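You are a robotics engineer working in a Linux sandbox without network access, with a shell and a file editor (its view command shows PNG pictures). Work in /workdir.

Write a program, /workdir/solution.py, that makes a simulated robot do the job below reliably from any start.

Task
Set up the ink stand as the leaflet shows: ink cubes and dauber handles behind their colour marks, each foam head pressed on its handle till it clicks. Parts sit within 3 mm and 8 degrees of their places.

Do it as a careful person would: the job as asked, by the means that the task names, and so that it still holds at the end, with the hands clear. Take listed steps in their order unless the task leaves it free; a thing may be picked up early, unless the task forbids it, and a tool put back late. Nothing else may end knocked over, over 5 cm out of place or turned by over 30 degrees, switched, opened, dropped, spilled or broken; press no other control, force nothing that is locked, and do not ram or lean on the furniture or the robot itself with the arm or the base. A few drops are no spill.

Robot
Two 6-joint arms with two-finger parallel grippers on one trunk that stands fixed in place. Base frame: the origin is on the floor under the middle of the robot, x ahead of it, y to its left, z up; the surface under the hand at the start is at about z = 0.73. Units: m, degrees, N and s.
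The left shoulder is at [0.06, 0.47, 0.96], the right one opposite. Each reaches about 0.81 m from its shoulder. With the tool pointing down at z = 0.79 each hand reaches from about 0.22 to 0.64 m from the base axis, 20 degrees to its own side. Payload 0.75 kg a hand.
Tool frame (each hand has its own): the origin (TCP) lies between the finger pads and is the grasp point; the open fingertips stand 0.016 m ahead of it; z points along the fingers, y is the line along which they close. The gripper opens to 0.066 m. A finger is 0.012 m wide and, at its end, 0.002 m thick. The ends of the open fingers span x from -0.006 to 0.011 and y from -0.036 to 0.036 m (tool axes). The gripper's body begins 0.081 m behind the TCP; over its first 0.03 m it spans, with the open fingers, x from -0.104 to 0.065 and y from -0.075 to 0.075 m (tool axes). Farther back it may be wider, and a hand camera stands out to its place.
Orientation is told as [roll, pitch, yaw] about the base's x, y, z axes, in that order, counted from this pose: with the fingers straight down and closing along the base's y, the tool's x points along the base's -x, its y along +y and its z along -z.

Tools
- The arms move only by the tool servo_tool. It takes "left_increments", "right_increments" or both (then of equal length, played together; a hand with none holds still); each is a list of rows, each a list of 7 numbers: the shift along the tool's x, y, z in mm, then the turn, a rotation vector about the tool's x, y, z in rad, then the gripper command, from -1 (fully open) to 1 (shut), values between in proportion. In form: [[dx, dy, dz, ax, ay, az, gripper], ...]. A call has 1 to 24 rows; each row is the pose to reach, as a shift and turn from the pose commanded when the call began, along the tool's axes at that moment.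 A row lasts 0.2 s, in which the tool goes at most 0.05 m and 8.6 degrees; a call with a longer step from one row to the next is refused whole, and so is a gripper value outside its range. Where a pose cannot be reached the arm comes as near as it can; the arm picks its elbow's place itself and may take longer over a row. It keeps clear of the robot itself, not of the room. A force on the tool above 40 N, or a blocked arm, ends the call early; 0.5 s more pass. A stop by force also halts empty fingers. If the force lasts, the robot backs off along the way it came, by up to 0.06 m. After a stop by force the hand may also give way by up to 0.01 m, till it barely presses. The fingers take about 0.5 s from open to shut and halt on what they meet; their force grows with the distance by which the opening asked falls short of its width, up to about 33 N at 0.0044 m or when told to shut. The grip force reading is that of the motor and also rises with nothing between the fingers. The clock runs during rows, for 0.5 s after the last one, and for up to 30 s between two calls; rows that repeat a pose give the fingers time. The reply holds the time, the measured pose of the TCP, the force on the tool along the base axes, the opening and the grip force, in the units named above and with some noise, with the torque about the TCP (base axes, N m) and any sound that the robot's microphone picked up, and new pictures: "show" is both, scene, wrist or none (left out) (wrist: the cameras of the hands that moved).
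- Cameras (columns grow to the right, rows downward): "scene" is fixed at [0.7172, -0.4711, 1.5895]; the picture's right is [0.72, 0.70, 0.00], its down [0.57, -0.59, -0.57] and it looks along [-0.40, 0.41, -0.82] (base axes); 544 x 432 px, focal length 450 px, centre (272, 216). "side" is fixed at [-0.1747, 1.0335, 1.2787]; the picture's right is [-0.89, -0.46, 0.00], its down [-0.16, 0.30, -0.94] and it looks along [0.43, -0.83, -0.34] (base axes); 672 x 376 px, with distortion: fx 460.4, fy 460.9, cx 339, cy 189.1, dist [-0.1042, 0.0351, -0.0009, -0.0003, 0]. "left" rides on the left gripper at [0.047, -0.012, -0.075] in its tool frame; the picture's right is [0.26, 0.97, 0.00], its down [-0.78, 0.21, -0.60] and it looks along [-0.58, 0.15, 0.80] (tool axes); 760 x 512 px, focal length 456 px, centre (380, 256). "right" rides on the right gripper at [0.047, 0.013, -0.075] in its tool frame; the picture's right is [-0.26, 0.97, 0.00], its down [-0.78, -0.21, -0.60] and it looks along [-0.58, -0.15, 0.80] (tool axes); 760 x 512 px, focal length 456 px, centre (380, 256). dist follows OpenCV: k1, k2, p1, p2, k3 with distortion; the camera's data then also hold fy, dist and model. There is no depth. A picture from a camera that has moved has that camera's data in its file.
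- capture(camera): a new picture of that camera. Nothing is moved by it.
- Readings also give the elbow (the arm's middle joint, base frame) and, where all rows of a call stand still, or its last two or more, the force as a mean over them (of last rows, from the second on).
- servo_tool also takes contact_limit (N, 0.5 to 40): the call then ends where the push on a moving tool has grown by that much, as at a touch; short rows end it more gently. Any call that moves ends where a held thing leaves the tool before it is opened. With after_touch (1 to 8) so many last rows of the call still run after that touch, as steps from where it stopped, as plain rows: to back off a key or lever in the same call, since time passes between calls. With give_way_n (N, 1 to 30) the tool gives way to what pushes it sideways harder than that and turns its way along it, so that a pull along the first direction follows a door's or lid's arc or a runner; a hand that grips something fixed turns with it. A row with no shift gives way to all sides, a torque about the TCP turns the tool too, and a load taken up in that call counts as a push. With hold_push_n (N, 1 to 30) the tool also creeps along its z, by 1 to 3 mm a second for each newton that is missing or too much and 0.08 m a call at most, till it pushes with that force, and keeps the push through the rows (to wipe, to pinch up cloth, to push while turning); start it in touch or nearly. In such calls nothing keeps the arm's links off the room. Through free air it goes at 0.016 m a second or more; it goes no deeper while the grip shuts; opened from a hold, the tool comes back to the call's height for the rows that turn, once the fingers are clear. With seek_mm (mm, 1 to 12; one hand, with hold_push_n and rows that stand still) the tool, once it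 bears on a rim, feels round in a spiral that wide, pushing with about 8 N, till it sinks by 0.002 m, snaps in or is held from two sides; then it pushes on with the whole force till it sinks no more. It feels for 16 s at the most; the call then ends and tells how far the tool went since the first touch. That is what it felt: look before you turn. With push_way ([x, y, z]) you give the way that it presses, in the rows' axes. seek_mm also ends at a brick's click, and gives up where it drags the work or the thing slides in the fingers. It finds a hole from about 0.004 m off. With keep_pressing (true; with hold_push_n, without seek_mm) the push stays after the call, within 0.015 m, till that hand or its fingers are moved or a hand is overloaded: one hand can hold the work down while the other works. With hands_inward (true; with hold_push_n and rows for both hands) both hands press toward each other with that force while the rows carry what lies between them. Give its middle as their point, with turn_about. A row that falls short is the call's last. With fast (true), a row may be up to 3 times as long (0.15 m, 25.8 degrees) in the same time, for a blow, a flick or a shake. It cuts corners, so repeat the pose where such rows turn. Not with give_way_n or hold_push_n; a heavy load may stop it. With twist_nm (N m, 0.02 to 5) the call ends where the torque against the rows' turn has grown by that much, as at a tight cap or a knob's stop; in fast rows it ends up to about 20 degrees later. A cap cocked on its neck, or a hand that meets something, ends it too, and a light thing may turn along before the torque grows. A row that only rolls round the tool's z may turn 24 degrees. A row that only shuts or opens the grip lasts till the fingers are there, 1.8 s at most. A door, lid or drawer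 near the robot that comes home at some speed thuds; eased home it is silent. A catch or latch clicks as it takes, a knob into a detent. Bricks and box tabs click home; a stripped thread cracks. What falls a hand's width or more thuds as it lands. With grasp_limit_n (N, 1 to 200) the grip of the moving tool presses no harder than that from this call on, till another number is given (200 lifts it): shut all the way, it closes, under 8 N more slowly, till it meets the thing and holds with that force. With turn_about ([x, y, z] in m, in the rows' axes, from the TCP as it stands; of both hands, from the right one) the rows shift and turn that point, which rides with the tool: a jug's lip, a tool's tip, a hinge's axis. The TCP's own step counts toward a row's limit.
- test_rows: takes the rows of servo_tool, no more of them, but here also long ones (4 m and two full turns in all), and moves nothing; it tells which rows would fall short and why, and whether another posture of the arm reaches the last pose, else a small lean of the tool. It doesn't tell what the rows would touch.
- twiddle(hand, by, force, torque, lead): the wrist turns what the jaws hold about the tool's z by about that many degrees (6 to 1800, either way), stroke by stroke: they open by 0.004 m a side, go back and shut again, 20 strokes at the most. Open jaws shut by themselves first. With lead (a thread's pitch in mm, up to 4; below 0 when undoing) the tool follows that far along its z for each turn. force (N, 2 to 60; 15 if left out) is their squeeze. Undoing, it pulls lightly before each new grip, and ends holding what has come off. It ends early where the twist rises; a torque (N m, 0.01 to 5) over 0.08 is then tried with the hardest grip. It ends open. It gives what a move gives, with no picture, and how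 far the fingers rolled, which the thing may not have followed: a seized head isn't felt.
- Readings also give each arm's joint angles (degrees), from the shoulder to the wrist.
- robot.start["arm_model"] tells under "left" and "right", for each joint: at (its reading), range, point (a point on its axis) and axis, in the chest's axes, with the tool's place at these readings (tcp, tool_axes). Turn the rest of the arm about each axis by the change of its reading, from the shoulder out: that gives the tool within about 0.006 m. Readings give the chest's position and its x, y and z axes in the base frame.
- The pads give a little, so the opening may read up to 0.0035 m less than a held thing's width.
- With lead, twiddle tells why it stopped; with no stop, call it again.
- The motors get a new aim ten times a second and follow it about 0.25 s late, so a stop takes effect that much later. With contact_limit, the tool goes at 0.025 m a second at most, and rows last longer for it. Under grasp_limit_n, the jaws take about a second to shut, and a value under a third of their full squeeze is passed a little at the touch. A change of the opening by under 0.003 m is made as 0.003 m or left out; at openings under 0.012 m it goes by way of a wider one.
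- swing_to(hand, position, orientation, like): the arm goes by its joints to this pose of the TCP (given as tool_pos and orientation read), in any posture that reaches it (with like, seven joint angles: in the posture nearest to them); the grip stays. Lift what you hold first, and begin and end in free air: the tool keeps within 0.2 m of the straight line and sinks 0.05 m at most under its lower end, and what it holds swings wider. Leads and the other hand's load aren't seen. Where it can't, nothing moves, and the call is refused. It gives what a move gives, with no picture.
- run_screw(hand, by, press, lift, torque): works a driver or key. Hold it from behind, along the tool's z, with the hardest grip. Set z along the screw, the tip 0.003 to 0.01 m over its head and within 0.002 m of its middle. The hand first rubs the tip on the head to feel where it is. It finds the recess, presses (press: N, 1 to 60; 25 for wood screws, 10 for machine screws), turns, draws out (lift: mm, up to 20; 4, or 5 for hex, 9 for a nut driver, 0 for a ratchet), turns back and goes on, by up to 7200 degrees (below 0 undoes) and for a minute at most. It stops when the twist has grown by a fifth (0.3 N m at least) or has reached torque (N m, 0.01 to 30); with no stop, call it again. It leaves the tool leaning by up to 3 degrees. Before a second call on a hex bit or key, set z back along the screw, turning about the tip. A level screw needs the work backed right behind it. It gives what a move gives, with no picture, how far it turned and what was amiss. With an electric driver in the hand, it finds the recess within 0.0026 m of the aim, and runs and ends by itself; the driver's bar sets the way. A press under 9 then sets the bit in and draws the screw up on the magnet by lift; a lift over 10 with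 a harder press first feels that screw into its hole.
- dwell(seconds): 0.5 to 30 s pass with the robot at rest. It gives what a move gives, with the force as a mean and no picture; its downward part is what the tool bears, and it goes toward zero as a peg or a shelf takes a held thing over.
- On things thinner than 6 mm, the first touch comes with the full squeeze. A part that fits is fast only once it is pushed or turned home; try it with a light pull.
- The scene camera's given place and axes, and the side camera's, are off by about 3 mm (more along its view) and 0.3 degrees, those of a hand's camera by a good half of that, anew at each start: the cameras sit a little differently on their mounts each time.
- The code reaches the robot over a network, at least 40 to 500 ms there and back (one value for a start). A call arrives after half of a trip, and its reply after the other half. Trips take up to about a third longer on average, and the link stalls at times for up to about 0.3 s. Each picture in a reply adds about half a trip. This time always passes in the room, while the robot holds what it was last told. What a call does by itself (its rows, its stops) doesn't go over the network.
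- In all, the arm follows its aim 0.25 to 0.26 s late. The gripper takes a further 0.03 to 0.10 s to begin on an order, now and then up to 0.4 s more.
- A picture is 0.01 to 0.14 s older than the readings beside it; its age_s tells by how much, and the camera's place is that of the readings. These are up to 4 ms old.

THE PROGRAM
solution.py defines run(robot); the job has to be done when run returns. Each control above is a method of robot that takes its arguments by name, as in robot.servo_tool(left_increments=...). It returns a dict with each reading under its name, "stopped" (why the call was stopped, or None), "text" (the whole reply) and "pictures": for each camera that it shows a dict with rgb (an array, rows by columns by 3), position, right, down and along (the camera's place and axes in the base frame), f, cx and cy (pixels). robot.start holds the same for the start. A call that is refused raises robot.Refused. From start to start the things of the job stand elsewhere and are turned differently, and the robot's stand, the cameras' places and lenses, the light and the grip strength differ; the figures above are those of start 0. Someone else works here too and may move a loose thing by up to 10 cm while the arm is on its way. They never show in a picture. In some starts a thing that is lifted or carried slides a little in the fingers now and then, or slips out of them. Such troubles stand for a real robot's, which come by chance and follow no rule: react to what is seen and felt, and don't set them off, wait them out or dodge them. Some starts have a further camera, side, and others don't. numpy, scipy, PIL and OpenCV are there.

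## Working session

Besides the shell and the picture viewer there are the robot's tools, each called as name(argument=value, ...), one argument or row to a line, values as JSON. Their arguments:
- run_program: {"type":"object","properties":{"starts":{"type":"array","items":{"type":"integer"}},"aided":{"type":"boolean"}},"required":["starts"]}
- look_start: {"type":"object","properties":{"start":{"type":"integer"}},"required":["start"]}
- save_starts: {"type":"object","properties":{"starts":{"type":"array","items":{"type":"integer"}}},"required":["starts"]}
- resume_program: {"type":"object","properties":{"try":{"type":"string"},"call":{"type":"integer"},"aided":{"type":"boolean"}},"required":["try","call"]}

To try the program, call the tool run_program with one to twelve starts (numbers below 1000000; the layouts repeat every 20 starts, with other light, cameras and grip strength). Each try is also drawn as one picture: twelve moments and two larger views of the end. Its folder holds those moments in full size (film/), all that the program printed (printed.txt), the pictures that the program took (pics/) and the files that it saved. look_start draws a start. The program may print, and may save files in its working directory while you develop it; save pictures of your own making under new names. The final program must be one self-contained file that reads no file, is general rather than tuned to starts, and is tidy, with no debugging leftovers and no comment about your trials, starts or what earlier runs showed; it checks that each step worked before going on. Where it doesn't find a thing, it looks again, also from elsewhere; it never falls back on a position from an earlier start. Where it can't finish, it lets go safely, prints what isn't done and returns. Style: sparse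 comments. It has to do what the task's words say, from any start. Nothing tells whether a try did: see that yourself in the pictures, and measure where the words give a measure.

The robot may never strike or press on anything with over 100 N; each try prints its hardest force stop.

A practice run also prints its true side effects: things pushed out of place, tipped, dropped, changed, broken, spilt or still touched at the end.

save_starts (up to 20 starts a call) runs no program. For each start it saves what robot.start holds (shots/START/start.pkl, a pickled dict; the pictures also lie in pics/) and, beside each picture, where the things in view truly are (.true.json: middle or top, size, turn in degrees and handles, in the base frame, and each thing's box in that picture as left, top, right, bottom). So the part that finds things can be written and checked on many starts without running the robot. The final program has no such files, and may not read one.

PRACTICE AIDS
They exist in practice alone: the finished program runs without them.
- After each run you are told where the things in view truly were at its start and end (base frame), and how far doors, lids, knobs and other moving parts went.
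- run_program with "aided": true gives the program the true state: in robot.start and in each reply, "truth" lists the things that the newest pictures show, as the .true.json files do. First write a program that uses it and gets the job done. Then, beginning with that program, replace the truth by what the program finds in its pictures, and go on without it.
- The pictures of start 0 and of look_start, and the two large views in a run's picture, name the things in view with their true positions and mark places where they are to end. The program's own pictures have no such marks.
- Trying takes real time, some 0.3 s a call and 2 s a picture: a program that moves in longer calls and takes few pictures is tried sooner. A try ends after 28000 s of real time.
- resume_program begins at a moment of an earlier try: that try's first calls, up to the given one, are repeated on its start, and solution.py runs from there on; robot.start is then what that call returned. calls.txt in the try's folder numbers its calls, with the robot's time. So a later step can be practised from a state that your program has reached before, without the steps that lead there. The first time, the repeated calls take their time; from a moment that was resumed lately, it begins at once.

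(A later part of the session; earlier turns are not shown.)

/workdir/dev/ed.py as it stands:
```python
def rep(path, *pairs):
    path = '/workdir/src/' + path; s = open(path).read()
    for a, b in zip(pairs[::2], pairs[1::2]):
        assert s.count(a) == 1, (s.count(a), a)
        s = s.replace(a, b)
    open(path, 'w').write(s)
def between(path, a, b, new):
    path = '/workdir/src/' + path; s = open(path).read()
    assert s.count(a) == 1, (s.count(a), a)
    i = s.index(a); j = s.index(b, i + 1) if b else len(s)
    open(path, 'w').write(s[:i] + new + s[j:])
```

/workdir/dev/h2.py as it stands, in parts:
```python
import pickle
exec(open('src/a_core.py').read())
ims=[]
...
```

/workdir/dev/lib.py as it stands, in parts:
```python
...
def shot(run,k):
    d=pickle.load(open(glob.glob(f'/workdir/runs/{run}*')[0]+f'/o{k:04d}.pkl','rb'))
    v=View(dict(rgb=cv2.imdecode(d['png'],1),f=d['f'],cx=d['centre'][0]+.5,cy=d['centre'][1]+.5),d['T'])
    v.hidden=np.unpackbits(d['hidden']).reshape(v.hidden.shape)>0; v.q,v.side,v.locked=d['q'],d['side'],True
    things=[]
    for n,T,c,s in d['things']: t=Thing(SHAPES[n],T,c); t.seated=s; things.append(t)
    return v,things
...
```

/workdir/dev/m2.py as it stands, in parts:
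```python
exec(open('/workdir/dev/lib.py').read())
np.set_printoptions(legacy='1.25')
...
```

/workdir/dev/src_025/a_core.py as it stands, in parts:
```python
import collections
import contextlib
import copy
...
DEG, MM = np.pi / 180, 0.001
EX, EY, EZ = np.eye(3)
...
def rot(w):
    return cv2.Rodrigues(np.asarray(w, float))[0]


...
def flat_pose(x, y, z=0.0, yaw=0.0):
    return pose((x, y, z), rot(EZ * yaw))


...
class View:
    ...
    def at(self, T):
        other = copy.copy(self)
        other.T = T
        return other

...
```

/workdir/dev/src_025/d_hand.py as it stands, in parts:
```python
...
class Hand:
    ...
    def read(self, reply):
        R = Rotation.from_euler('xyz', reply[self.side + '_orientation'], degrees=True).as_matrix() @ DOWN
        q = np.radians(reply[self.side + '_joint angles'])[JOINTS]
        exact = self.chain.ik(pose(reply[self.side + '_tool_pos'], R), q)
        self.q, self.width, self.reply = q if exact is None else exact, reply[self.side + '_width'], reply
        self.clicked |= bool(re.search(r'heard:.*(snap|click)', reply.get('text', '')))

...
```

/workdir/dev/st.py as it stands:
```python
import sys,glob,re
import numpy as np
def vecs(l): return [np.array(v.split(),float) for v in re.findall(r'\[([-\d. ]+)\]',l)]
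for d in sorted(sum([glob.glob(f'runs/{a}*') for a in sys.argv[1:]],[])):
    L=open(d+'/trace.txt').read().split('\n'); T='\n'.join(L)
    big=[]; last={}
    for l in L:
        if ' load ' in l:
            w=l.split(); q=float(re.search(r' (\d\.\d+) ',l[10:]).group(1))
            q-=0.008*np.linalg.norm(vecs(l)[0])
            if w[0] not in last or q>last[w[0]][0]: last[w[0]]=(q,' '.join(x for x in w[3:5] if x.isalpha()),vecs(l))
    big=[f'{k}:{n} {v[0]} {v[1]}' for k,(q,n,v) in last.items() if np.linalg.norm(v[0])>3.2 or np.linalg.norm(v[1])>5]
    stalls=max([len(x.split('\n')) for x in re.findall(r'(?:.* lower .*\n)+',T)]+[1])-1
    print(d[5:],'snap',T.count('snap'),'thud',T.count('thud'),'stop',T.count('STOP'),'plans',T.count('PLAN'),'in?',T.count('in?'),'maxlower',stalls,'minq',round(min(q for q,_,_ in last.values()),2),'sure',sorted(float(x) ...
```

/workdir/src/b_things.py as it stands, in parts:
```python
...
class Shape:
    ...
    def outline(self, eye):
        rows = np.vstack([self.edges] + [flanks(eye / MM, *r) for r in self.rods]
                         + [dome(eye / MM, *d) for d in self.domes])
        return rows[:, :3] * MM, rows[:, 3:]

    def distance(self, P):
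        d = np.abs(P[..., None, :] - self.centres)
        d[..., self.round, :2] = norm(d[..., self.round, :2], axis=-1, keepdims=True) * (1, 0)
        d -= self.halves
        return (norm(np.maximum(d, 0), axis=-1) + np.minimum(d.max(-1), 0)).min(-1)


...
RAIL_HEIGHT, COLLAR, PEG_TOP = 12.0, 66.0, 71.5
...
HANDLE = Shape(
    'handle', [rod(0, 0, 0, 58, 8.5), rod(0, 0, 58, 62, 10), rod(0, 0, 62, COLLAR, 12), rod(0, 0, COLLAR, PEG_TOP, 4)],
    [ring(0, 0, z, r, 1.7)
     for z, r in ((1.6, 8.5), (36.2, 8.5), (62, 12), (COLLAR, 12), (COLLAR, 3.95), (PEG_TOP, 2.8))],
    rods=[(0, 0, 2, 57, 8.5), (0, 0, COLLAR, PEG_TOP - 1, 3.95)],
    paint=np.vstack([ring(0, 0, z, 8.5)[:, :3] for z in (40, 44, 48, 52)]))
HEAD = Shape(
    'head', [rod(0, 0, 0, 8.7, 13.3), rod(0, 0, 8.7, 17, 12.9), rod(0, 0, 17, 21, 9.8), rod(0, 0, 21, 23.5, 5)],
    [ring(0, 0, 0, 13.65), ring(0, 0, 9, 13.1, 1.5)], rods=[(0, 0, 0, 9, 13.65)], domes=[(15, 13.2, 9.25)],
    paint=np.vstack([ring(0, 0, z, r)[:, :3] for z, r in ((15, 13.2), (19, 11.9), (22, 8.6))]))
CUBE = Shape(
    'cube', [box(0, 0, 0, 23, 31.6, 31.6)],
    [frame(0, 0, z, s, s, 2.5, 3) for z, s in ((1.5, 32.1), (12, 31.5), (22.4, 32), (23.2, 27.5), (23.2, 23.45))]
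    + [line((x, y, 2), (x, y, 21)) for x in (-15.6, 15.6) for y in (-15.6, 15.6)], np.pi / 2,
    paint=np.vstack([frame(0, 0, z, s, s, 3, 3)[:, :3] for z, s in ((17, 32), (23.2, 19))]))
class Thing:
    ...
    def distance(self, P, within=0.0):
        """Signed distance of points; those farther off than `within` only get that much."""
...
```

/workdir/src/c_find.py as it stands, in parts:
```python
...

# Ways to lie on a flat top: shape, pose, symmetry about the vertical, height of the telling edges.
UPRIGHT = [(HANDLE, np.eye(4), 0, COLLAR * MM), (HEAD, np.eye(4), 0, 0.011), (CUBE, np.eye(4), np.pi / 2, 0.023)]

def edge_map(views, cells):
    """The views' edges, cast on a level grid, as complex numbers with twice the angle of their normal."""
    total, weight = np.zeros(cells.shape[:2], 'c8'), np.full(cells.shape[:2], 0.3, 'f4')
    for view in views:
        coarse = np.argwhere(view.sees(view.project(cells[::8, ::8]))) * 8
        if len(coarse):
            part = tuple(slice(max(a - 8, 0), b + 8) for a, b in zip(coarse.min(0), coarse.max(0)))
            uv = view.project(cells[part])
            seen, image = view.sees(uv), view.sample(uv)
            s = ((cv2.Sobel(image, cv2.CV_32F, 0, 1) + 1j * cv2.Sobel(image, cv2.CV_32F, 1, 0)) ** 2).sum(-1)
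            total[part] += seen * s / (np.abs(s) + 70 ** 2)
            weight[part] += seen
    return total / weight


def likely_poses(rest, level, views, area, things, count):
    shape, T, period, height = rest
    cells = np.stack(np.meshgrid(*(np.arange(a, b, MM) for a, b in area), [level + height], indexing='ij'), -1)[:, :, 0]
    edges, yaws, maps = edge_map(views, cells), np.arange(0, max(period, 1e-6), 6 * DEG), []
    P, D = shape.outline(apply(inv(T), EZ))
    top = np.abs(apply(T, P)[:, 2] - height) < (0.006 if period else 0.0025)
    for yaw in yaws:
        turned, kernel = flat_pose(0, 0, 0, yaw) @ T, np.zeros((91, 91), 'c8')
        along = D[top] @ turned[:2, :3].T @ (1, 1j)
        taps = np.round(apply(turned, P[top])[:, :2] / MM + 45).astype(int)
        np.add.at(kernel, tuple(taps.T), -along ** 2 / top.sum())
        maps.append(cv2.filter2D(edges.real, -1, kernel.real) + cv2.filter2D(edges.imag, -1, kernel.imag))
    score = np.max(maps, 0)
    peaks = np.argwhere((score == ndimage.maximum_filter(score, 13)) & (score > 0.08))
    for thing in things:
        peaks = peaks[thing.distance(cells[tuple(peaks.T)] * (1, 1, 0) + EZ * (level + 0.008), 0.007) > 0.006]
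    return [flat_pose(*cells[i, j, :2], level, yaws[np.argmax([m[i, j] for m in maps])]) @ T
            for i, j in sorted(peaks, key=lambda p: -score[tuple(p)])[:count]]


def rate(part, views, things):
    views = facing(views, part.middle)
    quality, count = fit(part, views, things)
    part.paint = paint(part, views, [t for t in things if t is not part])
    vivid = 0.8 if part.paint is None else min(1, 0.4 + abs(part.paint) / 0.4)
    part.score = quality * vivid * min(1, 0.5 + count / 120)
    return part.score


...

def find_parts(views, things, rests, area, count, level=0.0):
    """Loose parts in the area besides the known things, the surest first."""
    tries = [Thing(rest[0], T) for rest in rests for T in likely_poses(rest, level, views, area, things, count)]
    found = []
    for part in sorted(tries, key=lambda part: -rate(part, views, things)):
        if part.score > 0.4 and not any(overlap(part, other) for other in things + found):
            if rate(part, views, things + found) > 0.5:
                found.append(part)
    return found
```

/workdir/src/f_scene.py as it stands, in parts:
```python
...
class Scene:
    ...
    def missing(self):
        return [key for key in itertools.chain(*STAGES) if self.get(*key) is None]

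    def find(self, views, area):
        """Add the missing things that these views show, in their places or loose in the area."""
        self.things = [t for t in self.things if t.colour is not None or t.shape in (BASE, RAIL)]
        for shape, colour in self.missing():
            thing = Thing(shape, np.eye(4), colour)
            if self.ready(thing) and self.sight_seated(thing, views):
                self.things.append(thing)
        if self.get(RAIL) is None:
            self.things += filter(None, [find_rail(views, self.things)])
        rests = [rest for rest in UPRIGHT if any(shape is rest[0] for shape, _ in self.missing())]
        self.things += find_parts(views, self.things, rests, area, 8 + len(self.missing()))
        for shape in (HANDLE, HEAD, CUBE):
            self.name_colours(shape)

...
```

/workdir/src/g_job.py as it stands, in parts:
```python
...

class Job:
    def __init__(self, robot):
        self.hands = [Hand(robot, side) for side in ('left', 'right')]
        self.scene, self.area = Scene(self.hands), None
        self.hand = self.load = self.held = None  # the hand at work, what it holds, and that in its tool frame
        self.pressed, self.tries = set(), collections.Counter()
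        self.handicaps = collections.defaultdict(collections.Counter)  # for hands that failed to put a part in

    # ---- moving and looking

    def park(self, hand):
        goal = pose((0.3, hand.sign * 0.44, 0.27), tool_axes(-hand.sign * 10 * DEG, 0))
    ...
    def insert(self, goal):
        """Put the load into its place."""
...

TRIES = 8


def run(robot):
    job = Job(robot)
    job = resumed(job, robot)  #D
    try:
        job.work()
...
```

View /workdir/v/a.png

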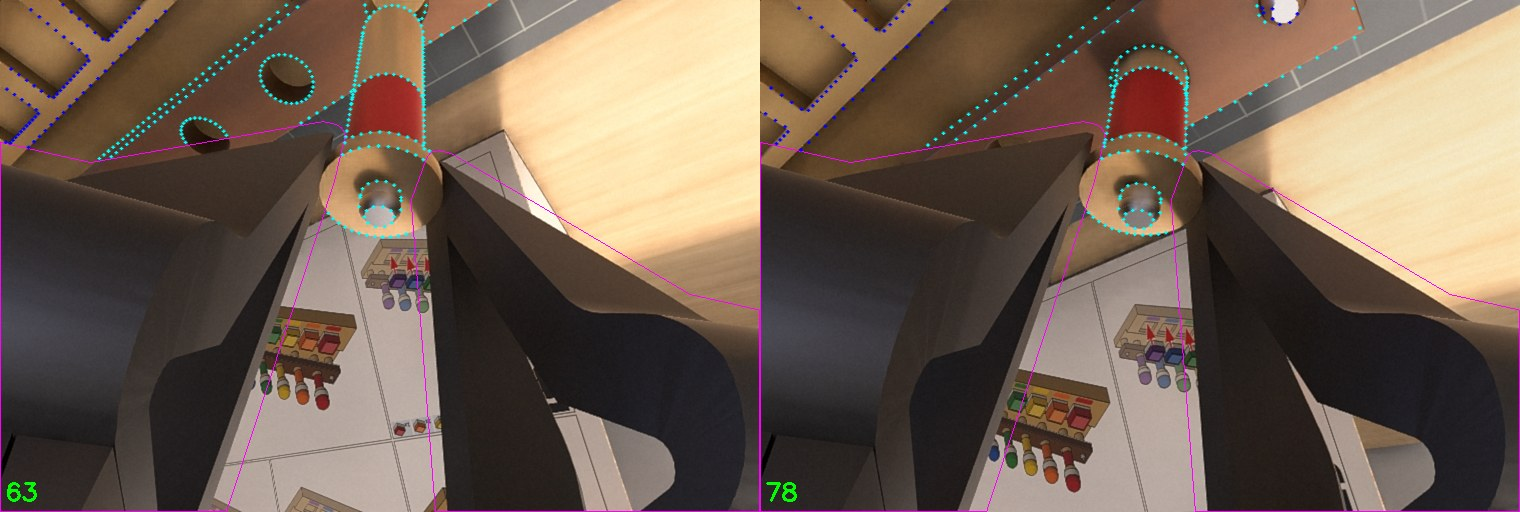

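```bash
cd /workdir && cat > /tmp/e.py <<'E'
import sys; sys.path.insert(0,'/workdir/dev')
from ed import *
between('c_find.py',"# Ways to lie on a flat top","def edge_map","""TELLING = {HANDLE: COLLAR * MM, HEAD: 0.011, CUBE: 0.023}  # height of the edges that show best from above


""")
between('c_find.py',"def likely_poses","def rate","""def likely_poses(shape, views, area, things, count):
    height, yaws, maps = TELLING[shape], np.arange(0, max(shape.period, 1e-6), 6 * DEG), []
    cells = np.stack(np.meshgrid(*(np.arange(a, b, MM) for a, b in area), [height], indexing='ij'), -1)[:, :, 0]
    edges, (P, D) = edge_map(views, cells), shape.outline(EZ)
    top = np.abs(P[:, 2] - height) < (0.006 if shape.period else 0.0025)
    for yaw in yaws:
        turn, kernel = rot(EZ * yaw)[:2].T, np.zeros((91, 91), 'c8')
        taps, along = np.round(P[top] @ turn / MM + 45).astype(int), D[top] @ turn @ (1, 1j)
        np.add.at(kernel, tuple(taps.T), -along ** 2 / top.sum())
        maps.append(cv2.filter2D(edges.real, -1, kernel.real) + cv2.filter2D(edges.imag, -1, kernel.imag))
    score = np.max(maps, 0)
    peaks = np.argwhere((score == ndimage.maximum_filter(score, 13)) & (score > 0.08))
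    for thing in things:
        peaks = peaks[thing.distance(cells[tuple(peaks.T)] * (1, 1, 0) + EZ * 0.008, 0.007) > 0.006]
    return [flat_pose(*cells[i, j, :2], 0, yaws[np.argmax([m[i, j] for m in maps])])
            for i, j in sorted(peaks, key=lambda p: -score[tuple(p)])[:count]]


""")
rep('c_find.py',
"""def find_parts(views, things, rests, area, count, level=0.0):
    \"\"\"Loose parts in the area besides the known things, the surest first.\"\"\"
    tries = [Thing(rest[0], T) for rest in rests for T in likely_poses(rest, level, views, area, things, count)]
""","""def find_parts(views, things, shapes, area, count):
    \"\"\"Parts that stand on the mat in the area besides the known things, the surest first.\"\"\"
    tries = [Thing(shape, T) for shape in shapes for T in likely_poses(shape, views, area, things, count)]
""")
rep('f_scene.py',
"""        rests = [rest for rest in UPRIGHT if any(shape is rest[0] for shape, _ in self.missing())]
        self.things += find_parts(views, self.things, rests, area, 8 + len(self.missing()))
        for shape in (HANDLE, HEAD, CUBE):
""","""        shapes = [shape for shape in TELLING if shape in dict(self.missing())]
        self.things += find_parts(views, self.things, shapes, area, 8 + len(self.missing()))
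        for shape in TELLING:
""")
rep('a_core.py',"import collections\n",'''"""Sets up the ink stand in the leaflet's order: rail, handles, foam heads, ink cubes.

The hand cameras are calibrated on the mat's grid. Things are found by fitting their edges to the
pictures, and each is looked at again before it is taken, in the fingers, and in its place.
"""
import collections
''')
rep('g_job.py',"""

TRIES = 8

""","""
""","""

class Job:
""","""

TRIES = 8


class Job:
""")
E
python /tmp/e.py; ./build.sh; python dev/lint.py; tail -22 src/g_job.py; head -12 src/g_job.py
cat > /tmp/t.py <<'E'
exec(open('/workdir/dev/lib.py').read())
v,things=shot('027_start27070',57); new=likely_poses
old={}; exec(''.join(open(f).read() for f in sorted(glob.glob('/workdir/dev/src_025/*.py'))),old)
area=np.array([(0.3,0.6),(0,0.35)])
for k,shape in enumerate(TELLING):
    a=new(shape,[v],area,[],6); b=old['likely_poses'](old['UPRIGHT'][k],0.0,[v],area,[],6)
    print(shape.name,len(a),len(b),max(np.abs(x-y).max() for x,y in zip(a,b)))
E
python /tmp/t.py
```

```text
unused globals ['PLAYS', 'SHOWN', '_init', 'shape']
unknown attrs ['Refused', '__module__', 'as_matrix', 'as_rotvec', 'default_rng', 'exists', 'integers', 'servo_tool', 'step', 'swing_to', 'uniform']
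unused methods/attrs ['persistent_id', 'persistent_load']
long lines [1905, 1908, 1909, 1915, 1946]
                break

    def finish(self):
        for step in (self.set_aside, self.let_down, self.release):
            if self.load:
                with contextlib.suppress(Trouble):
                    step()
        for hand in self.hands:
            with contextlib.suppress(Trouble):
                self.park(hand)
        undone = [str(Thing(key[0], None, key[1])) for key in itertools.chain(*STAGES) if not self.done(key)]
        print('Not done: ' + ', '.join(undone) if undone else 'The ink stand is set up.')


def run(robot):
    job = Job(robot)
    job = resumed(job, robot)  #D
    try:
        job.work()
    except Trouble as trouble:
        print('Giving up:', trouble)
    job.finish()


# ---------------------------------------------------------------- the job

TRIES = 8


class Job:
    def __init__(self, robot):
        self.hands = [Hand(robot, side) for side in ('left', 'right')]
        self.scene, self.area = Scene(self.hands), None
        self.hand = self.load = self.held = None  # the hand at work, what it holds, and that in its tool frame
handle 6 6 0.0
head 6 6 0.0
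cube 6 6 0.0
```

run_program(
  starts=[100001,100027,100043,100064,100085,100100,100121,100147,100168,100191,100214,100238],
)

```text
start 100001: the program ran to its end; ended at 991 s after 541 calls; force stops 0; side effects: none; picture: runs/028_start100001/film.png
truly, at the start (base frame, m): ink stand base middle [0.58, -0.12, 0.765], turned -90.0 degrees; dauber rail middle [0.445, -0.12, 0.745], turned -90.0 degrees; ink cube middle [0.429, 0.156, 0.75], turned -83.0 degrees; dauber handle middle [0.532, 0.088, 0.775], turned -90.0 degrees; ink cube middle [0.624, 0.219, 0.75], turned -83.0 degrees; dauber handle middle [0.63, 0.156, 0.775], turned -90.0 degrees; ink cube middle [0.439, 0.221, 0.75], turned -95.0 degrees; dauber handle middle [0.443, 0.089, 0.775], turned -90.0 degrees; ink cube middle [0.529, -0.398, 0.75], turned -82.0 degrees; dauber handle middle [0.621, -0.462, 0.775], turned -90.0 degrees; ink cube middle [0.631, -0.395, 0.75], turned -103.0 degrees; dauber handle middle [0.436, -0.392, 0.775], turned -90.0 degrees; ink cube middle [0.424, -0.459, 0.75], turned -19.0 degrees; dauber handle middle [0.529, -0.459, 0.775], turned -90.0 degrees; foam head middle [0.631, 0.087, 0.751], turned -90.0 degrees; foam head middle [0.524, 0.156, 0.751], turned -90.0 degrees
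truly, at the end (base frame, m): ink stand base middle [0.557, -0.124, 0.765], turned -91.0 degrees; dauber rail middle [0.593, -0.125, 0.781], turned -91.0 degrees; ink cube middle [0.535, -0.008, 0.768], turned -91.0 degrees; dauber handle middle [0.596, -0.01, 0.793], turned -81.0 degrees; ink cube middle [0.535, -0.054, 0.768], turned -91.0 degrees; dauber handle middle [0.594, -0.056, 0.793], turned -149.0 degrees; ink cube middle [0.534, -0.1, 0.768], turned 179.0 degrees; dauber handle middle [0.594, -0.101, 0.793], turned -97.0 degrees; ink cube middle [0.532, -0.146, 0.768], turned -91.0 degrees; dauber handle middle [0.593, -0.148, 0.793], turned -55.0 degrees; ink cube middle [0.531, -0.193, 0.768], turned -91.0 degrees; dauber handle middle [0.591, -0.194, 0.793], turned -73.0 degrees; ink cube middle [0.531, -0.239, 0.768], turned -1.0 degrees; dauber handle middle [0.59, -0.24, 0.793], turned -60.0 degrees; foam head middle [0.596, -0.01, 0.835], turned -96.0 degrees; foam head middle [0.594, -0.056, 0.835], turned -140.0 degrees
the green head is not where it was
The ink stand is set up.

start 100027: the program ran to its end; ended at 973 s after 529 calls; force stops 0; side effects: none; picture: runs/028_start100027/film.png
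truly, at the start (base frame, m): ink stand base middle [0.58, -0.02, 0.765], turned -90.0 degrees; dauber rail middle [0.445, -0.02, 0.745], turned -90.0 degrees; ink cube middle [0.429, 0.256, 0.75], turned -83.0 degrees; dauber handle middle [0.532, 0.188, 0.775], turned -90.0 degrees; ink cube middle [0.624, 0.319, 0.75], turned -83.0 degrees; dauber handle middle [0.63, 0.256, 0.775], turned -90.0 degrees; ink cube middle [0.439, 0.321, 0.75], turned -95.0 degrees; dauber handle middle [0.443, 0.189, 0.775], turned -90.0 degrees; ink cube middle [0.529, -0.298, 0.75], turned -82.0 degrees; dauber handle middle [0.621, -0.362, 0.775], turned -90.0 degrees; ink cube middle [0.631, -0.295, 0.75], turned -103.0 degrees; dauber handle middle [0.436, -0.292, 0.775], turned -90.0 degrees; ink cube middle [0.438, -0.359, 0.75], turned -95.0 degrees; dauber handle middle [0.529, -0.359, 0.775], turned -90.0 degrees; foam head middle [0.631, 0.187, 0.751], turned -90.0 degrees; foam head middle [0.524, 0.255, 0.751], turned -90.0 degrees
truly, at the end (base frame, m): ink stand base middle [0.547, -0.028, 0.765], turned -95.0 degrees; dauber rail middle [0.583, -0.031, 0.781], turned -95.0 degrees; ink cube middle [0.534, 0.089, 0.768], turned -95.0 degrees; dauber handle middle [0.594, 0.083, 0.793], turned -99.0 degrees; ink cube middle [0.53, 0.042, 0.768], turned -95.0 degrees; dauber handle middle [0.59, 0.037, 0.793], turned -92.0 degrees; ink cube middle [0.525, -0.003, 0.768], turned -95.0 degrees; dauber handle middle [0.586, -0.008, 0.793], turned -94.0 degrees; ink cube middle [0.521, -0.049, 0.768], turned -96.0 degrees; dauber handle middle [0.581, -0.055, 0.793], turned -53.0 degrees; ink cube middle [0.517, -0.095, 0.768], turned -95.0 degrees; dauber handle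 middle [0.577, -0.101, 0.793], turned -83.0 degrees; ink cube middle [0.512, -0.141, 0.768], turned -96.0 degrees; dauber handle middle [0.572, -0.146, 0.793], turned -72.0 degrees; foam head middle [0.594, 0.083, 0.835], turned -89.0 degrees; foam head middle [0.59, 0.037, 0.835], turned -115.0 degrees
The ink stand is set up.

start 100043: the program ran to its end; ended at 1277 s after 635 calls; force stops 0; side effects: none; picture: runs/028_start100043/film.png
truly, at the start (base frame, m): ink stand base middle [0.404, -0.037, 0.765], turned 96.0 degrees; dauber rail middle [0.292, -0.033, 0.745], turned -89.0 degrees; ink cube middle [0.272, 0.242, 0.75], turned -83.0 degrees; dauber handle middle [0.377, 0.176, 0.775], turned -89.0 degrees; ink cube middle [0.467, 0.308, 0.75], turned -83.0 degrees; dauber handle middle [0.473, 0.245, 0.775], turned -89.0 degrees; ink cube middle [0.282, 0.308, 0.75], turned -95.0 degrees; dauber handle middle [0.287, 0.175, 0.775], turned -89.0 degrees; ink cube middle [0.379, -0.31, 0.75], turned -81.0 degrees; dauber handle middle [0.472, -0.373, 0.775], turned -89.0 degrees; ink cube middle [0.481, -0.306, 0.75], turned -102.0 degrees; dauber handle middle [0.285, -0.306, 0.775], turned -89.0 degrees; ink cube middle [0.288, -0.372, 0.75], turned -95.0 degrees; dauber handle middle [0.379, -0.372, 0.775], turned -89.0 degrees; foam head middle [0.475, 0.175, 0.751], turned -89.0 degrees; foam head middle [0.367, 0.243, 0.751], turned -89.0 degrees
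truly, at the end (base frame, m): ink stand base middle [0.404, -0.037, 0.765], turned 96.0 degrees; dauber rail middle [0.368, -0.041, 0.781], turned -84.0 degrees; ink cube middle [0.439, -0.148, 0.768], turned -84.0 degrees; dauber handle middle [0.379, -0.155, 0.793], turned -79.0 degrees; ink cube middle [0.435, -0.103, 0.768], turned -84.0 degrees; dauber handle middle [0.375, -0.11, 0.793], turned -113.0 degrees; ink cube middle [0.43, -0.057, 0.768], turned -84.0 degrees; dauber handle middle [0.37, -0.064, 0.793], turned -90.0 degrees; ink cube middle [0.425, -0.012, 0.768], turned -86.0 degrees; dauber handle middle [0.366, -0.019, 0.793], turned -81.0 degrees; ink cube middle [0.422, 0.033, 0.768], turned -85.0 degrees; dauber handle middle [0.362, 0.027, 0.793], turned -76.0 degrees; ink cube middle [0.417, 0.079, 0.768], turned -85.0 degrees; dauber handle middle [0.357, 0.073, 0.793], turned -55.0 degrees; foam head middle [0.379, -0.155, 0.835], turned -75.0 degrees; foam head middle [0.375, -0.11, 0.835], turned -70.0 degrees
the green cube is not where it was
The ink stand is set up.

start 100064: the program ran to its end; ended at 906 s after 522 calls; force stops 0; side effects: none; picture: runs/028_start100064/film.png
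truly, at the start (base frame, m): ink stand base middle [0.524, -0.127, 0.765], turned -89.0 degrees; dauber rail middle [0.389, -0.129, 0.745], turned -89.0 degrees; ink cube middle [0.375, 0.139, 0.75], turned -23.0 degrees; dauber handle middle [0.473, 0.08, 0.775], turned -89.0 degrees; ink cube middle [0.563, 0.213, 0.75], turned -83.0 degrees; dauber handle middle [0.569, 0.15, 0.775], turned -89.0 degrees; ink cube middle [0.378, 0.212, 0.75], turned -95.0 degrees; dauber handle middle [0.383, 0.08, 0.775], turned -89.0 degrees; ink cube middle [0.476, -0.405, 0.75], turned -81.0 degrees; dauber handle middle [0.57, -0.468, 0.775], turned -89.0 degrees; ink cube middle [0.579, -0.401, 0.75], turned -102.0 degrees; dauber handle middle [0.383, -0.401, 0.775], turned -89.0 degrees; ink cube middle [0.386, -0.468, 0.75], turned -94.0 degrees; dauber handle middle [0.477, -0.467, 0.775], turned -89.0 degrees; foam head middle [0.587, 0.09, 0.751], turned -61.0 degrees; foam head middle [0.464, 0.148, 0.751], turned -89.0 degrees
truly, at the end (base frame, m): ink stand base middle [0.524, -0.127, 0.765], turned -89.0 degrees; dauber rail middle [0.56, -0.127, 0.781], turned -89.0 degrees; ink cube middle [0.499, -0.012, 0.768], turned -89.0 degrees; dauber handle middle [0.558, -0.011, 0.793], turned -82.0 degrees; ink cube middle [0.499, -0.059, 0.768], turned -89.0 degrees; dauber handle middle [0.56, -0.058, 0.793], turned -79.0 degrees; ink cube middle [0.5, -0.104, 0.768], turned -89.0 degrees; dauber handle middle [0.56, -0.103, 0.793], turned -95.0 degrees; ink cube middle [0.5, -0.15, 0.768], turned -89.0 degrees; dauber handle middle [0.56, -0.15, 0.793], turned -65.0 degrees; ink cube middle [0.501, -0.196, 0.768], turned -89.0 degrees; dauber handle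 middle [0.561, -0.196, 0.793], turned -67.0 degrees; ink cube middle [0.501, -0.242, 0.768], turned -90.0 degrees; dauber handle middle [0.562, -0.242, 0.793], turned -78.0 degrees; foam head middle [0.558, -0.011, 0.835], turned -76.0 degrees; foam head middle [0.56, -0.058, 0.835], turned -104.0 degrees
The ink stand is set up.

start 100085: the program ran to its end; ended at 1136 s after 543 calls; force stops 0; side effects: none; picture: runs/028_start100085/film.png
truly, at the start (base frame, m): ink stand base middle [0.531, -0.019, 0.765], turned -90.0 degrees; dauber rail middle [0.396, -0.019, 0.745], turned -90.0 degrees; ink cube middle [0.38, 0.257, 0.75], turned -83.0 degrees; dauber handle middle [0.484, 0.189, 0.775], turned -90.0 degrees; ink cube middle [0.576, 0.32, 0.75], turned -83.0 degrees; dauber handle middle [0.581, 0.257, 0.775], turned -90.0 degrees; ink cube middle [0.391, 0.323, 0.75], turned -96.0 degrees; dauber handle middle [0.394, 0.19, 0.775], turned -90.0 degrees; ink cube middle [0.48, -0.296, 0.75], turned -82.0 degrees; dauber handle middle [0.572, -0.361, 0.775], turned -90.0 degrees; ink cube middle [0.582, -0.294, 0.75], turned -103.0 degrees; dauber handle middle [0.387, -0.291, 0.775], turned -90.0 degrees; ink cube middle [0.389, -0.357, 0.75], turned -95.0 degrees; dauber handle middle [0.48, -0.358, 0.775], turned -90.0 degrees; foam head middle [0.583, 0.188, 0.751], turned -90.0 degrees; foam head middle [0.463, 0.24, 0.751], turned -168.0 degrees
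truly, at the end (base frame, m): ink stand base middle [0.51, -0.023, 0.765], turned -93.0 degrees; dauber rail middle [0.546, -0.025, 0.781], turned -93.0 degrees; ink cube middle [0.492, 0.093, 0.768], turned -93.0 degrees; dauber handle middle [0.553, 0.09, 0.793], turned -81.0 degrees; ink cube middle [0.49, 0.047, 0.768], turned -93.0 degrees; dauber handle middle [0.549, 0.044, 0.793], turned -84.0 degrees; ink cube middle [0.488, 0.001, 0.768], turned -93.0 degrees; dauber handle middle [0.548, -0.002, 0.793], turned -84.0 degrees; ink cube middle [0.485, -0.044, 0.768], turned -93.0 degrees; dauber handle middle [0.544, -0.049, 0.793], turned -70.0 degrees; ink cube middle [0.482, -0.091, 0.768], turned -93.0 degrees; dauber handle middle [0.543, -0.094, 0.793], turned -85.0 degrees; ink cube middle [0.48, -0.136, 0.768], turned -93.0 degrees; dauber handle middle [0.541, -0.14, 0.793], turned -74.0 degrees; foam head middle [0.553, 0.09, 0.835], turned -77.0 degrees; foam head middle [0.549, 0.044, 0.835], turned 174.0 degrees
The ink stand is set up.

start 100100: the program ran to its end; ended at 888 s after 439 calls; force stops 0; side effects: none; picture: runs/028_start100100/film.png
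truly, at the start (base frame, m): ink stand base middle [0.48, -0.02, 0.765], turned -90.0 degrees; dauber rail middle [0.324, -0.023, 0.745], turned -114.0 degrees; ink cube middle [0.329, 0.256, 0.75], turned -83.0 degrees; dauber handle middle [0.432, 0.188, 0.775], turned -90.0 degrees; ink cube middle [0.524, 0.319, 0.75], turned -83.0 degrees; dauber handle middle [0.53, 0.256, 0.775], turned -90.0 degrees; ink cube middle [0.339, 0.321, 0.75], turned -95.0 degrees; dauber handle middle [0.343, 0.189, 0.775], turned -90.0 degrees; ink cube middle [0.429, -0.298, 0.75], turned -82.0 degrees; dauber handle middle [0.521, -0.362, 0.775], turned -90.0 degrees; ink cube middle [0.531, -0.295, 0.75], turned -103.0 degrees; dauber handle middle [0.336, -0.292, 0.775], turned -90.0 degrees; ink cube middle [0.338, -0.359, 0.75], turned -95.0 degrees; dauber handle middle [0.429, -0.359, 0.775], turned -90.0 degrees; foam head middle [0.531, 0.187, 0.751], turned -90.0 degrees; foam head middle [0.424, 0.255, 0.751], turned -90.0 degrees
truly, at the end (base frame, m): ink stand base middle [0.48, -0.02, 0.765], turned -90.0 degrees; dauber rail middle [0.515, -0.02, 0.781], turned -90.0 degrees; ink cube middle [0.456, 0.095, 0.768], turned -91.0 degrees; dauber handle middle [0.516, 0.095, 0.793], turned -98.0 degrees; ink cube middle [0.456, 0.048, 0.768], turned -90.0 degrees; dauber handle middle [0.515, 0.05, 0.793], turned -124.0 degrees; ink cube middle [0.456, 0.003, 0.768], turned -90.0 degrees; dauber handle middle [0.515, 0.004, 0.793], turned -75.0 degrees; ink cube middle [0.455, -0.044, 0.768], turned -90.0 degrees; dauber handle middle [0.515, -0.043, 0.793], turned -64.0 degrees; ink cube middle [0.456, -0.088, 0.768], turned -90.0 degrees; dauber handle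 middle [0.515, -0.089, 0.793], turned -81.0 degrees; ink cube middle [0.456, -0.134, 0.768], turned -90.0 degrees; dauber handle middle [0.515, -0.136, 0.793], turned -80.0 degrees; foam head middle [0.516, 0.095, 0.835], turned -84.0 degrees; foam head middle [0.515, 0.05, 0.835], turned -113.0 degrees
The ink stand is set up.

start 100121: the program ran to its end; ended at 1263 s after 561 calls; force stops 0; side effects: none; picture: runs/028_start100121/film.png
truly, at the start (base frame, m): ink stand base middle [0.58, -0.12, 0.765], turned -90.0 degrees; dauber rail middle [0.445, -0.12, 0.745], turned -90.0 degrees; ink cube middle [0.429, 0.156, 0.75], turned -83.0 degrees; dauber handle middle [0.532, 0.088, 0.775], turned -90.0 degrees; ink cube middle [0.624, 0.219, 0.75], turned -83.0 degrees; dauber handle middle [0.63, 0.156, 0.775], turned -90.0 degrees; ink cube middle [0.439, 0.221, 0.75], turned -95.0 degrees; dauber handle middle [0.443, 0.089, 0.775], turned -90.0 degrees; ink cube middle [0.529, -0.398, 0.75], turned -82.0 degrees; dauber handle middle [0.621, -0.462, 0.775], turned -90.0 degrees; ink cube middle [0.631, -0.395, 0.75], turned -103.0 degrees; dauber handle middle [0.436, -0.392, 0.775], turned -90.0 degrees; ink cube middle [0.424, -0.459, 0.75], turned -19.0 degrees; dauber handle middle [0.529, -0.459, 0.775], turned -90.0 degrees; foam head middle [0.631, 0.087, 0.751], turned -90.0 degrees; foam head middle [0.524, 0.156, 0.751], turned -90.0 degrees
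truly, at the end (base frame, m): ink stand base middle [0.542, -0.123, 0.765], turned -93.0 degrees; dauber rail middle [0.578, -0.125, 0.781], turned -93.0 degrees; ink cube middle [0.525, -0.008, 0.768], turned -93.0 degrees; dauber handle middle [0.584, -0.011, 0.793], turned -67.0 degrees; ink cube middle [0.522, -0.053, 0.768], turned -93.0 degrees; dauber handle middle [0.582, -0.057, 0.793], turned -83.0 degrees; ink cube middle [0.52, -0.098, 0.768], turned -93.0 degrees; dauber handle middle [0.579, -0.102, 0.793], turned -108.0 degrees; ink cube middle [0.516, -0.145, 0.768], turned -93.0 degrees; dauber handle middle [0.576, -0.149, 0.793], turned -69.0 degrees; ink cube middle [0.514, -0.19, 0.768], turned -93.0 degrees; dauber handle middle [0.573, -0.195, 0.793], turned -81.0 degrees; ink cube middle [0.511, -0.236, 0.768], turned -3.0 degrees; dauber handle middle [0.57, -0.241, 0.793], turned -76.0 degrees; foam head middle [0.584, -0.011, 0.835], turned -56.0 degrees; foam head middle [0.582, -0.057, 0.835], turned -110.0 degrees
the red head is not where it was
The ink stand is set up.

start 100147: the program ran to its end; ended at 1113 s after 519 calls; force stops 0; side effects: none; picture: runs/028_start100147/film.png
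truly, at the start (base frame, m): ink stand base middle [0.58, -0.02, 0.765], turned -90.0 degrees; dauber rail middle [0.445, -0.02, 0.745], turned -90.0 degrees; ink cube middle [0.429, 0.256, 0.75], turned -83.0 degrees; dauber handle middle [0.532, 0.188, 0.775], turned -90.0 degrees; ink cube middle [0.624, 0.319, 0.75], turned -83.0 degrees; dauber handle middle [0.629, 0.256, 0.775], turned -90.0 degrees; ink cube middle [0.439, 0.321, 0.75], turned -95.0 degrees; dauber handle middle [0.443, 0.189, 0.775], turned -90.0 degrees; ink cube middle [0.529, -0.298, 0.75], turned -82.0 degrees; dauber handle middle [0.621, -0.362, 0.775], turned -90.0 degrees; ink cube middle [0.631, -0.295, 0.75], turned -103.0 degrees; dauber handle middle [0.436, -0.292, 0.775], turned -90.0 degrees; ink cube middle [0.438, -0.359, 0.75], turned -95.0 degrees; dauber handle middle [0.529, -0.359, 0.775], turned -90.0 degrees; foam head middle [0.631, 0.187, 0.751], turned -90.0 degrees; foam head middle [0.524, 0.256, 0.751], turned -90.0 degrees
truly, at the end (base frame, m): ink stand base middle [0.541, -0.024, 0.765], turned -95.0 degrees; dauber rail middle [0.577, -0.027, 0.781], turned -95.0 degrees; ink cube middle [0.528, 0.093, 0.768], turned -95.0 degrees; dauber handle middle [0.587, 0.088, 0.793], turned -93.0 degrees; ink cube middle [0.524, 0.047, 0.768], turned -95.0 degrees; dauber handle middle [0.583, 0.041, 0.793], turned -95.0 degrees; ink cube middle [0.52, 0.001, 0.768], turned -95.0 degrees; dauber handle middle [0.58, -0.004, 0.793], turned -66.0 degrees; ink cube middle [0.515, -0.045, 0.768], turned -96.0 degrees; dauber handle middle [0.575, -0.05, 0.793], turned -70.0 degrees; ink cube middle [0.512, -0.09, 0.768], turned -95.0 degrees; dauber handle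 middle [0.571, -0.096, 0.793], turned -76.0 degrees; ink cube middle [0.506, -0.136, 0.768], turned -95.0 degrees; dauber handle middle [0.567, -0.142, 0.793], turned -65.0 degrees; foam head middle [0.587, 0.088, 0.835], turned -90.0 degrees; foam head middle [0.583, 0.041, 0.835], turned 172.0 degrees
the orange head is not where it was
The ink stand is set up.

start 100168: the program ran to its end; ended at 844 s after 459 calls; force stops 0; side effects: none; picture: runs/028_start100168/film.png
truly, at the start (base frame, m): ink stand base middle [0.53, -0.02, 0.765], turned -90.0 degrees; dauber rail middle [0.395, -0.02, 0.745], turned -90.0 degrees; ink cube middle [0.379, 0.256, 0.75], turned -83.0 degrees; dauber handle middle [0.482, 0.188, 0.775], turned -90.0 degrees; ink cube middle [0.574, 0.319, 0.75], turned -83.0 degrees; dauber handle middle [0.58, 0.256, 0.775], turned -90.0 degrees; ink cube middle [0.389, 0.321, 0.75], turned -95.0 degrees; dauber handle middle [0.393, 0.189, 0.775], turned -90.0 degrees; ink cube middle [0.479, -0.298, 0.75], turned -82.0 degrees; dauber handle middle [0.571, -0.362, 0.775], turned -90.0 degrees; ink cube middle [0.581, -0.295, 0.75], turned -103.0 degrees; dauber handle middle [0.386, -0.292, 0.775], turned -90.0 degrees; ink cube middle [0.388, -0.359, 0.75], turned -95.0 degrees; dauber handle middle [0.479, -0.359, 0.775], turned -90.0 degrees; foam head middle [0.581, 0.187, 0.751], turned -90.0 degrees; foam head middle [0.474, 0.255, 0.751], turned -90.0 degrees
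truly, at the end (base frame, m): ink stand base middle [0.493, -0.022, 0.765], turned -94.0 degrees; dauber rail middle [0.528, -0.025, 0.781], turned -94.0 degrees; ink cube middle [0.476, 0.093, 0.768], turned -94.0 degrees; dauber handle middle [0.536, 0.09, 0.793], turned -81.0 degrees; ink cube middle [0.473, 0.048, 0.768], turned -94.0 degrees; dauber handle middle [0.532, 0.045, 0.793], turned -134.0 degrees; ink cube middle [0.471, 0.002, 0.768], turned -94.0 degrees; dauber handle middle [0.53, -0.001, 0.793], turned -95.0 degrees; ink cube middle [0.466, -0.044, 0.768], turned -94.0 degrees; dauber handle middle [0.527, -0.047, 0.793], turned -60.0 degrees; ink cube middle [0.464, -0.089, 0.768], turned -93.0 degrees; dauber handle middle [0.524, -0.094, 0.793], turned -68.0 degrees; ink cube middle [0.462, -0.136, 0.768], turned -94.0 degrees; dauber handle middle [0.52, -0.14, 0.793], turned -81.0 degrees; foam head middle [0.536, 0.09, 0.835], turned -103.0 degrees; foam head middle [0.532, 0.045, 0.835], turned -124.0 degrees
The ink stand is set up.

start 100191: the program ran to its end; ended at 108 s after 50 calls; force stops 0; side effects: none; picture: runs/028_start100191/film.png
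truly, at the start (base frame, m): ink stand base middle [0.53, -0.02, 0.765], turned -90.0 degrees; dauber rail middle [0.395, -0.02, 0.745], turned -90.0 degrees; ink cube middle [0.379, 0.256, 0.75], turned -83.0 degrees; dauber handle middle [0.482, 0.188, 0.775], turned -90.0 degrees; ink cube middle [0.574, 0.319, 0.75], turned -83.0 degrees; dauber handle middle [0.58, 0.256, 0.775], turned -90.0 degrees; ink cube middle [0.389, 0.321, 0.75], turned -95.0 degrees; dauber handle middle [0.393, 0.189, 0.775], turned -90.0 degrees; ink cube middle [0.479, -0.298, 0.75], turned -82.0 degrees; dauber handle middle [0.571, -0.362, 0.775], turned -90.0 degrees; ink cube middle [0.581, -0.295, 0.75], turned -103.0 degrees; dauber handle middle [0.386, -0.292, 0.775], turned -90.0 degrees; ink cube middle [0.388, -0.359, 0.75], turned -95.0 degrees; dauber handle middle [0.479, -0.359, 0.775], turned -90.0 degrees; foam head middle [0.573, 0.189, 0.751], turned -33.0 degrees; foam head middle [0.474, 0.255, 0.751], turned -90.0 degrees
truly, at the end (base frame, m): ink stand base middle [0.53, -0.02, 0.765], turned -90.0 degrees; dauber rail middle [0.395, -0.02, 0.745], turned -90.0 degrees; ink cube middle [0.379, 0.256, 0.75], turned -83.0 degrees; dauber handle middle [0.482, 0.188, 0.775], turned -90.0 degrees; ink cube middle [0.574, 0.319, 0.75], turned -83.0 degrees; dauber handle middle [0.58, 0.256, 0.775], turned -90.0 degrees; ink cube middle [0.389, 0.321, 0.75], turned -95.0 degrees; dauber handle middle [0.393, 0.189, 0.775], turned -90.0 degrees; ink cube middle [0.479, -0.298, 0.75], turned -82.0 degrees; dauber handle middle [0.571, -0.362, 0.775], turned -90.0 degrees; ink cube middle [0.581, -0.295, 0.75], turned -103.0 degrees; dauber handle middle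 [0.386, -0.292, 0.775], turned -90.0 degrees; ink cube middle [0.388, -0.359, 0.75], turned -95.0 degrees; dauber handle middle [0.479, -0.359, 0.775], turned -90.0 degrees; foam head middle [0.573, 0.189, 0.751], turned -33.0 degrees; foam head middle [0.474, 0.255, 0.751], turned -90.0 degrees
Giving up: the base was not found
Not done: rail, red handle, orange handle, yellow handle, green handle, blue handle, purple handle, red head, orange head, yellow head, green head, blue head, purple head, red cube, orange cube, yellow cube, green cube, blue cube, purple cube

start 100214: the program ran to its end; ended at 815 s after 442 calls; force stops 0; side effects: none; picture: runs/028_start100214/film.png
truly, at the start (base frame, m): ink stand base middle [0.48, -0.02, 0.765], turned -90.0 degrees; dauber rail middle [0.307, 0.002, 0.745], turned 111.0 degrees; ink cube middle [0.329, 0.256, 0.75], turned -83.0 degrees; dauber handle middle [0.432, 0.188, 0.775], turned -90.0 degrees; ink cube middle [0.524, 0.319, 0.75], turned -83.0 degrees; dauber handle middle [0.53, 0.256, 0.775], turned -90.0 degrees; ink cube middle [0.339, 0.321, 0.75], turned -95.0 degrees; dauber handle middle [0.343, 0.189, 0.775], turned -90.0 degrees; ink cube middle [0.429, -0.298, 0.75], turned -82.0 degrees; dauber handle middle [0.539, -0.372, 0.775], turned 152.0 degrees; ink cube middle [0.531, -0.295, 0.75], turned -103.0 degrees; dauber handle middle [0.336, -0.292, 0.775], turned -90.0 degrees; ink cube middle [0.338, -0.359, 0.75], turned -95.0 degrees; dauber handle middle [0.429, -0.359, 0.775], turned -90.0 degrees; foam head middle [0.531, 0.187, 0.751], turned -90.0 degrees; foam head middle [0.424, 0.255, 0.751], turned -90.0 degrees
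truly, at the end (base frame, m): ink stand base middle [0.48, -0.02, 0.765], turned -90.0 degrees; dauber rail middle [0.516, -0.02, 0.781], turned 90.0 degrees; ink cube middle [0.456, 0.095, 0.768], turned -90.0 degrees; dauber handle middle [0.515, 0.095, 0.793], turned -95.0 degrees; ink cube middle [0.456, 0.049, 0.768], turned -90.0 degrees; dauber handle middle [0.516, 0.049, 0.793], turned -104.0 degrees; ink cube middle [0.457, 0.003, 0.768], turned -90.0 degrees; dauber handle middle [0.516, 0.004, 0.793], turned -97.0 degrees; ink cube middle [0.455, -0.043, 0.768], turned -90.0 degrees; dauber handle middle [0.516, -0.044, 0.793], turned -178.0 degrees; ink cube middle [0.457, -0.088, 0.768], turned -90.0 degrees; dauber handle middle [0.516, -0.09, 0.793], turned -75.0 degrees; ink cube middle [0.456, -0.135, 0.768], turned -90.0 degrees; dauber handle middle [0.517, -0.135, 0.793], turned -73.0 degrees; foam head middle [0.515, 0.095, 0.835], turned -69.0 degrees; foam head middle [0.516, 0.049, 0.835], turned -113.0 degrees
The ink stand is set up.

start 100238: the program ran to its end; ended at 751 s after 433 calls; force stops 0; side effects: none; picture: runs/028_start100238/film.png
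truly, at the start (base frame, m): ink stand base middle [0.43, -0.02, 0.765], turned -90.0 degrees; dauber rail middle [0.262, -0.031, 0.745], turned -98.0 degrees; ink cube middle [0.279, 0.256, 0.75], turned -83.0 degrees; dauber handle middle [0.382, 0.188, 0.775], turned -90.0 degrees; ink cube middle [0.474, 0.319, 0.75], turned -83.0 degrees; dauber handle middle [0.48, 0.256, 0.775], turned -90.0 degrees; ink cube middle [0.289, 0.321, 0.75], turned -95.0 degrees; dauber handle middle [0.293, 0.189, 0.775], turned -90.0 degrees; ink cube middle [0.379, -0.298, 0.75], turned -82.0 degrees; dauber handle middle [0.471, -0.362, 0.775], turned -90.0 degrees; ink cube middle [0.481, -0.295, 0.75], turned -103.0 degrees; dauber handle middle [0.3, -0.309, 0.775], turned 143.0 degrees; ink cube middle [0.288, -0.359, 0.75], turned -95.0 degrees; dauber handle middle [0.379, -0.359, 0.775], turned -90.0 degrees; foam head middle [0.479, 0.201, 0.751], turned 122.0 degrees; foam head middle [0.355, 0.239, 0.751], turned 94.0 degrees
truly, at the end (base frame, m): ink stand base middle [0.43, -0.02, 0.765], turned -90.0 degrees; dauber rail middle [0.466, -0.021, 0.781], turned -90.0 degrees; ink cube middle [0.406, 0.095, 0.768], turned -90.0 degrees; dauber handle middle [0.466, 0.095, 0.793], turned -99.0 degrees; ink cube middle [0.406, 0.049, 0.768], turned -90.0 degrees; dauber handle middle [0.466, 0.049, 0.793], turned -113.0 degrees; ink cube middle [0.406, 0.003, 0.768], turned -90.0 degrees; dauber handle middle [0.466, 0.003, 0.793], turned -83.0 degrees; ink cube middle [0.406, -0.043, 0.768], turned -89.0 degrees; dauber handle middle [0.466, -0.044, 0.793], turned -72.0 degrees; ink cube middle [0.406, -0.089, 0.768], turned -89.0 degrees; dauber handle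 middle [0.466, -0.089, 0.793], turned 144.0 degrees; ink cube middle [0.406, -0.134, 0.768], turned -90.0 degrees; dauber handle middle [0.466, -0.136, 0.793], turned -73.0 degrees; foam head middle [0.466, 0.095, 0.835], turned 130.0 degrees; foam head middle [0.466, 0.049, 0.835], turned 79.0 degrees
The ink stand is set up.
```

```bash
cd /workdir && python dev/st.py 028_start1000 028_start10010 028_start10012 028_start10014 028_start10016 028_start1002 | cut -c1-300; cut -c1-100 runs/028_start100191/trace.txt | head -30; ls runs/028_start100191 runs/028_start100191/pics | head -70 | paste -sd' '; python - <<'E'
import cv2,glob,numpy as np
fs=sorted(glob.glob('/workdir/runs/028_start100191/pics/*.png')); fs=[f for f in fs if 'left' in f or 'right' in f]
ims=[cv2.putText(cv2.resize(cv2.imread(f),None,fx=.5,fy=.5,interpolation=cv2.INTER_AREA),f.split('/')[-1],(5,20),0,.6,(0,255,0),2) for f in fs]
while len(ims)%5: ims.append(ims[0]*0)
cv2.imwrite('/workdir/v/a.png',np.vstack([np.hstack(ims[k:k+5]) for k in range(0,len(ims),5)]))
E
```

```text
028_start100001 snap 6 thud 0 stop 0 plans 26 in? 19 maxlower 9 minq 0.67 sure [-0.15, 0.02, 0.47] | ['273 the green head is not where it was'] []
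028_start100027 snap 6 thud 0 stop 0 plans 24 in? 19 maxlower 5 minq 0.63 sure [0.47, 0.47, 0.48] | [] []
028_start100043 snap 6 thud 0 stop 0 plans 28 in? 20 maxlower 10 minq 0.63 sure [-0.16, -0.15, 0.37] | ['433 the green cube is not where it was'] []
028_start100064 snap 6 thud 0 stop 0 plans 24 in? 19 maxlower 6 minq 0.61 sure [0.43, 0.49, 0.49] | [] []
028_start100085 snap 6 thud 0 stop 0 plans 23 in? 19 maxlower 6 minq 0.64 sure [0.45, 0.53, 0.55] | [] ['192:blue handle [ 3.4  0.1 -1.1] [-0.1  3.2  0. ]']
028_start100100 snap 6 thud 0 stop 0 plans 19 in? 19 maxlower 5 minq 0.7 sure [0.46, 0.49, 0.54] | [] []
028_start100121 snap 6 thud 0 stop 0 plans 27 in? 19 maxlower 6 minq 0.64 sure [-0.15, -0.04, 0.5] | ['230 the red head is not where it was'] []
028_start100147 snap 6 thud 0 stop 0 plans 24 in? 19 maxlower 6 minq 0.58 sure [-0.15, 0.44, 0.48] | ['263 the orange head is not where it was'] []
028_start100168 snap 6 thud 0 stop 0 plans 20 in? 19 maxlower 5 minq 0.61 sure [0.34, 0.46, 0.52] | [] []
028_start100214 snap 6 thud 0 stop 0 plans 19 in? 19 maxlower 6 minq 0.66 sure [0.46, 0.49, 0.5] | [] []
028_start100238 snap 6 thud 0 stop 0 plans 19 in? 19 maxlower 5 minq 0.67 sure [0.35, 0.47, 0.55] | [] []
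   2    2   way right hand height 238.6 room 20.0
   3    3   way left hand height 210.0 room 20.0
   5    6   way left hand height 210.0 room 20.0
   7    9   way left hand height 209.0 room 20.0
   9   12   way left hand height 210.0 room 20.0
  11   15   way left hand height 210.0 room 20.0
  13   18   way left hand height 210.0 room 20.0
  15   22   way left hand height 210.3 room 20.0
  16   24   way right hand height 210.0 room 20.0
  18   27   way right hand height 210.0 room 20.0
  20   30   way right hand height 210.0 room 20.0
  22   33   way right hand height 210.0 room 20.0
  24   37   way right hand height 210.0 room 20.0
  26   40   way right hand height 209.7 room 20.0
  28   43   way right hand height 210.0 room 20.0
  30   47   way right hand height 210.0 room 20.0
  32   51   way right hand height 210.0 room 20.0
  34   54   way right hand height 210.0 room 20.0
  36   57   way right hand height 209.8 room 20.0
  38   60   way right hand height 210.0 room 20.0
  40   64   way right hand height 210.0 room 20.0
  42   68   way right hand height 210.0 room 20.0
  44   71   way right hand height 210.0 room 20.0
  46   74   way right hand height 210.0 room 20.0
  48   78   way left hand height 270.0 room 27.3
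  49   79   way right hand height 210.6 room 20.0
runs/028_start100191: calls.txt film film.png moves.pkl pics printed.txt solution.py trace.txt  runs/028_start100191/pics: 000_left.json 000_left.png 000_right.json 000_right.png 000_scene.json 000_scene.png 000_side.json 000_side.png 006_left.json 006_left.png 009_left.json 009_left.png 011_left.json 011_left.png 014_left.json 014_left.png 017_left.json 017_left.png 019_left.json 019_left.png 023_right.json 023_right.png 026_right.json 026_right.png 028_right.json 028_right.png 031_right.json 031_right.png 033_right.json 033_right.png 036_right.json 036_right.png 039_right.json 039_right.png 041_right.json 041_right.png 044_right.json 044_right.png 046_right.json 046_right.png 049_right.json 049_right.png 051_right.json 051_right.png 054_right.json 054_right.png 056_right.json 056_right.png 059_right.json 059_right.png 061_right.json 061_right.png
```

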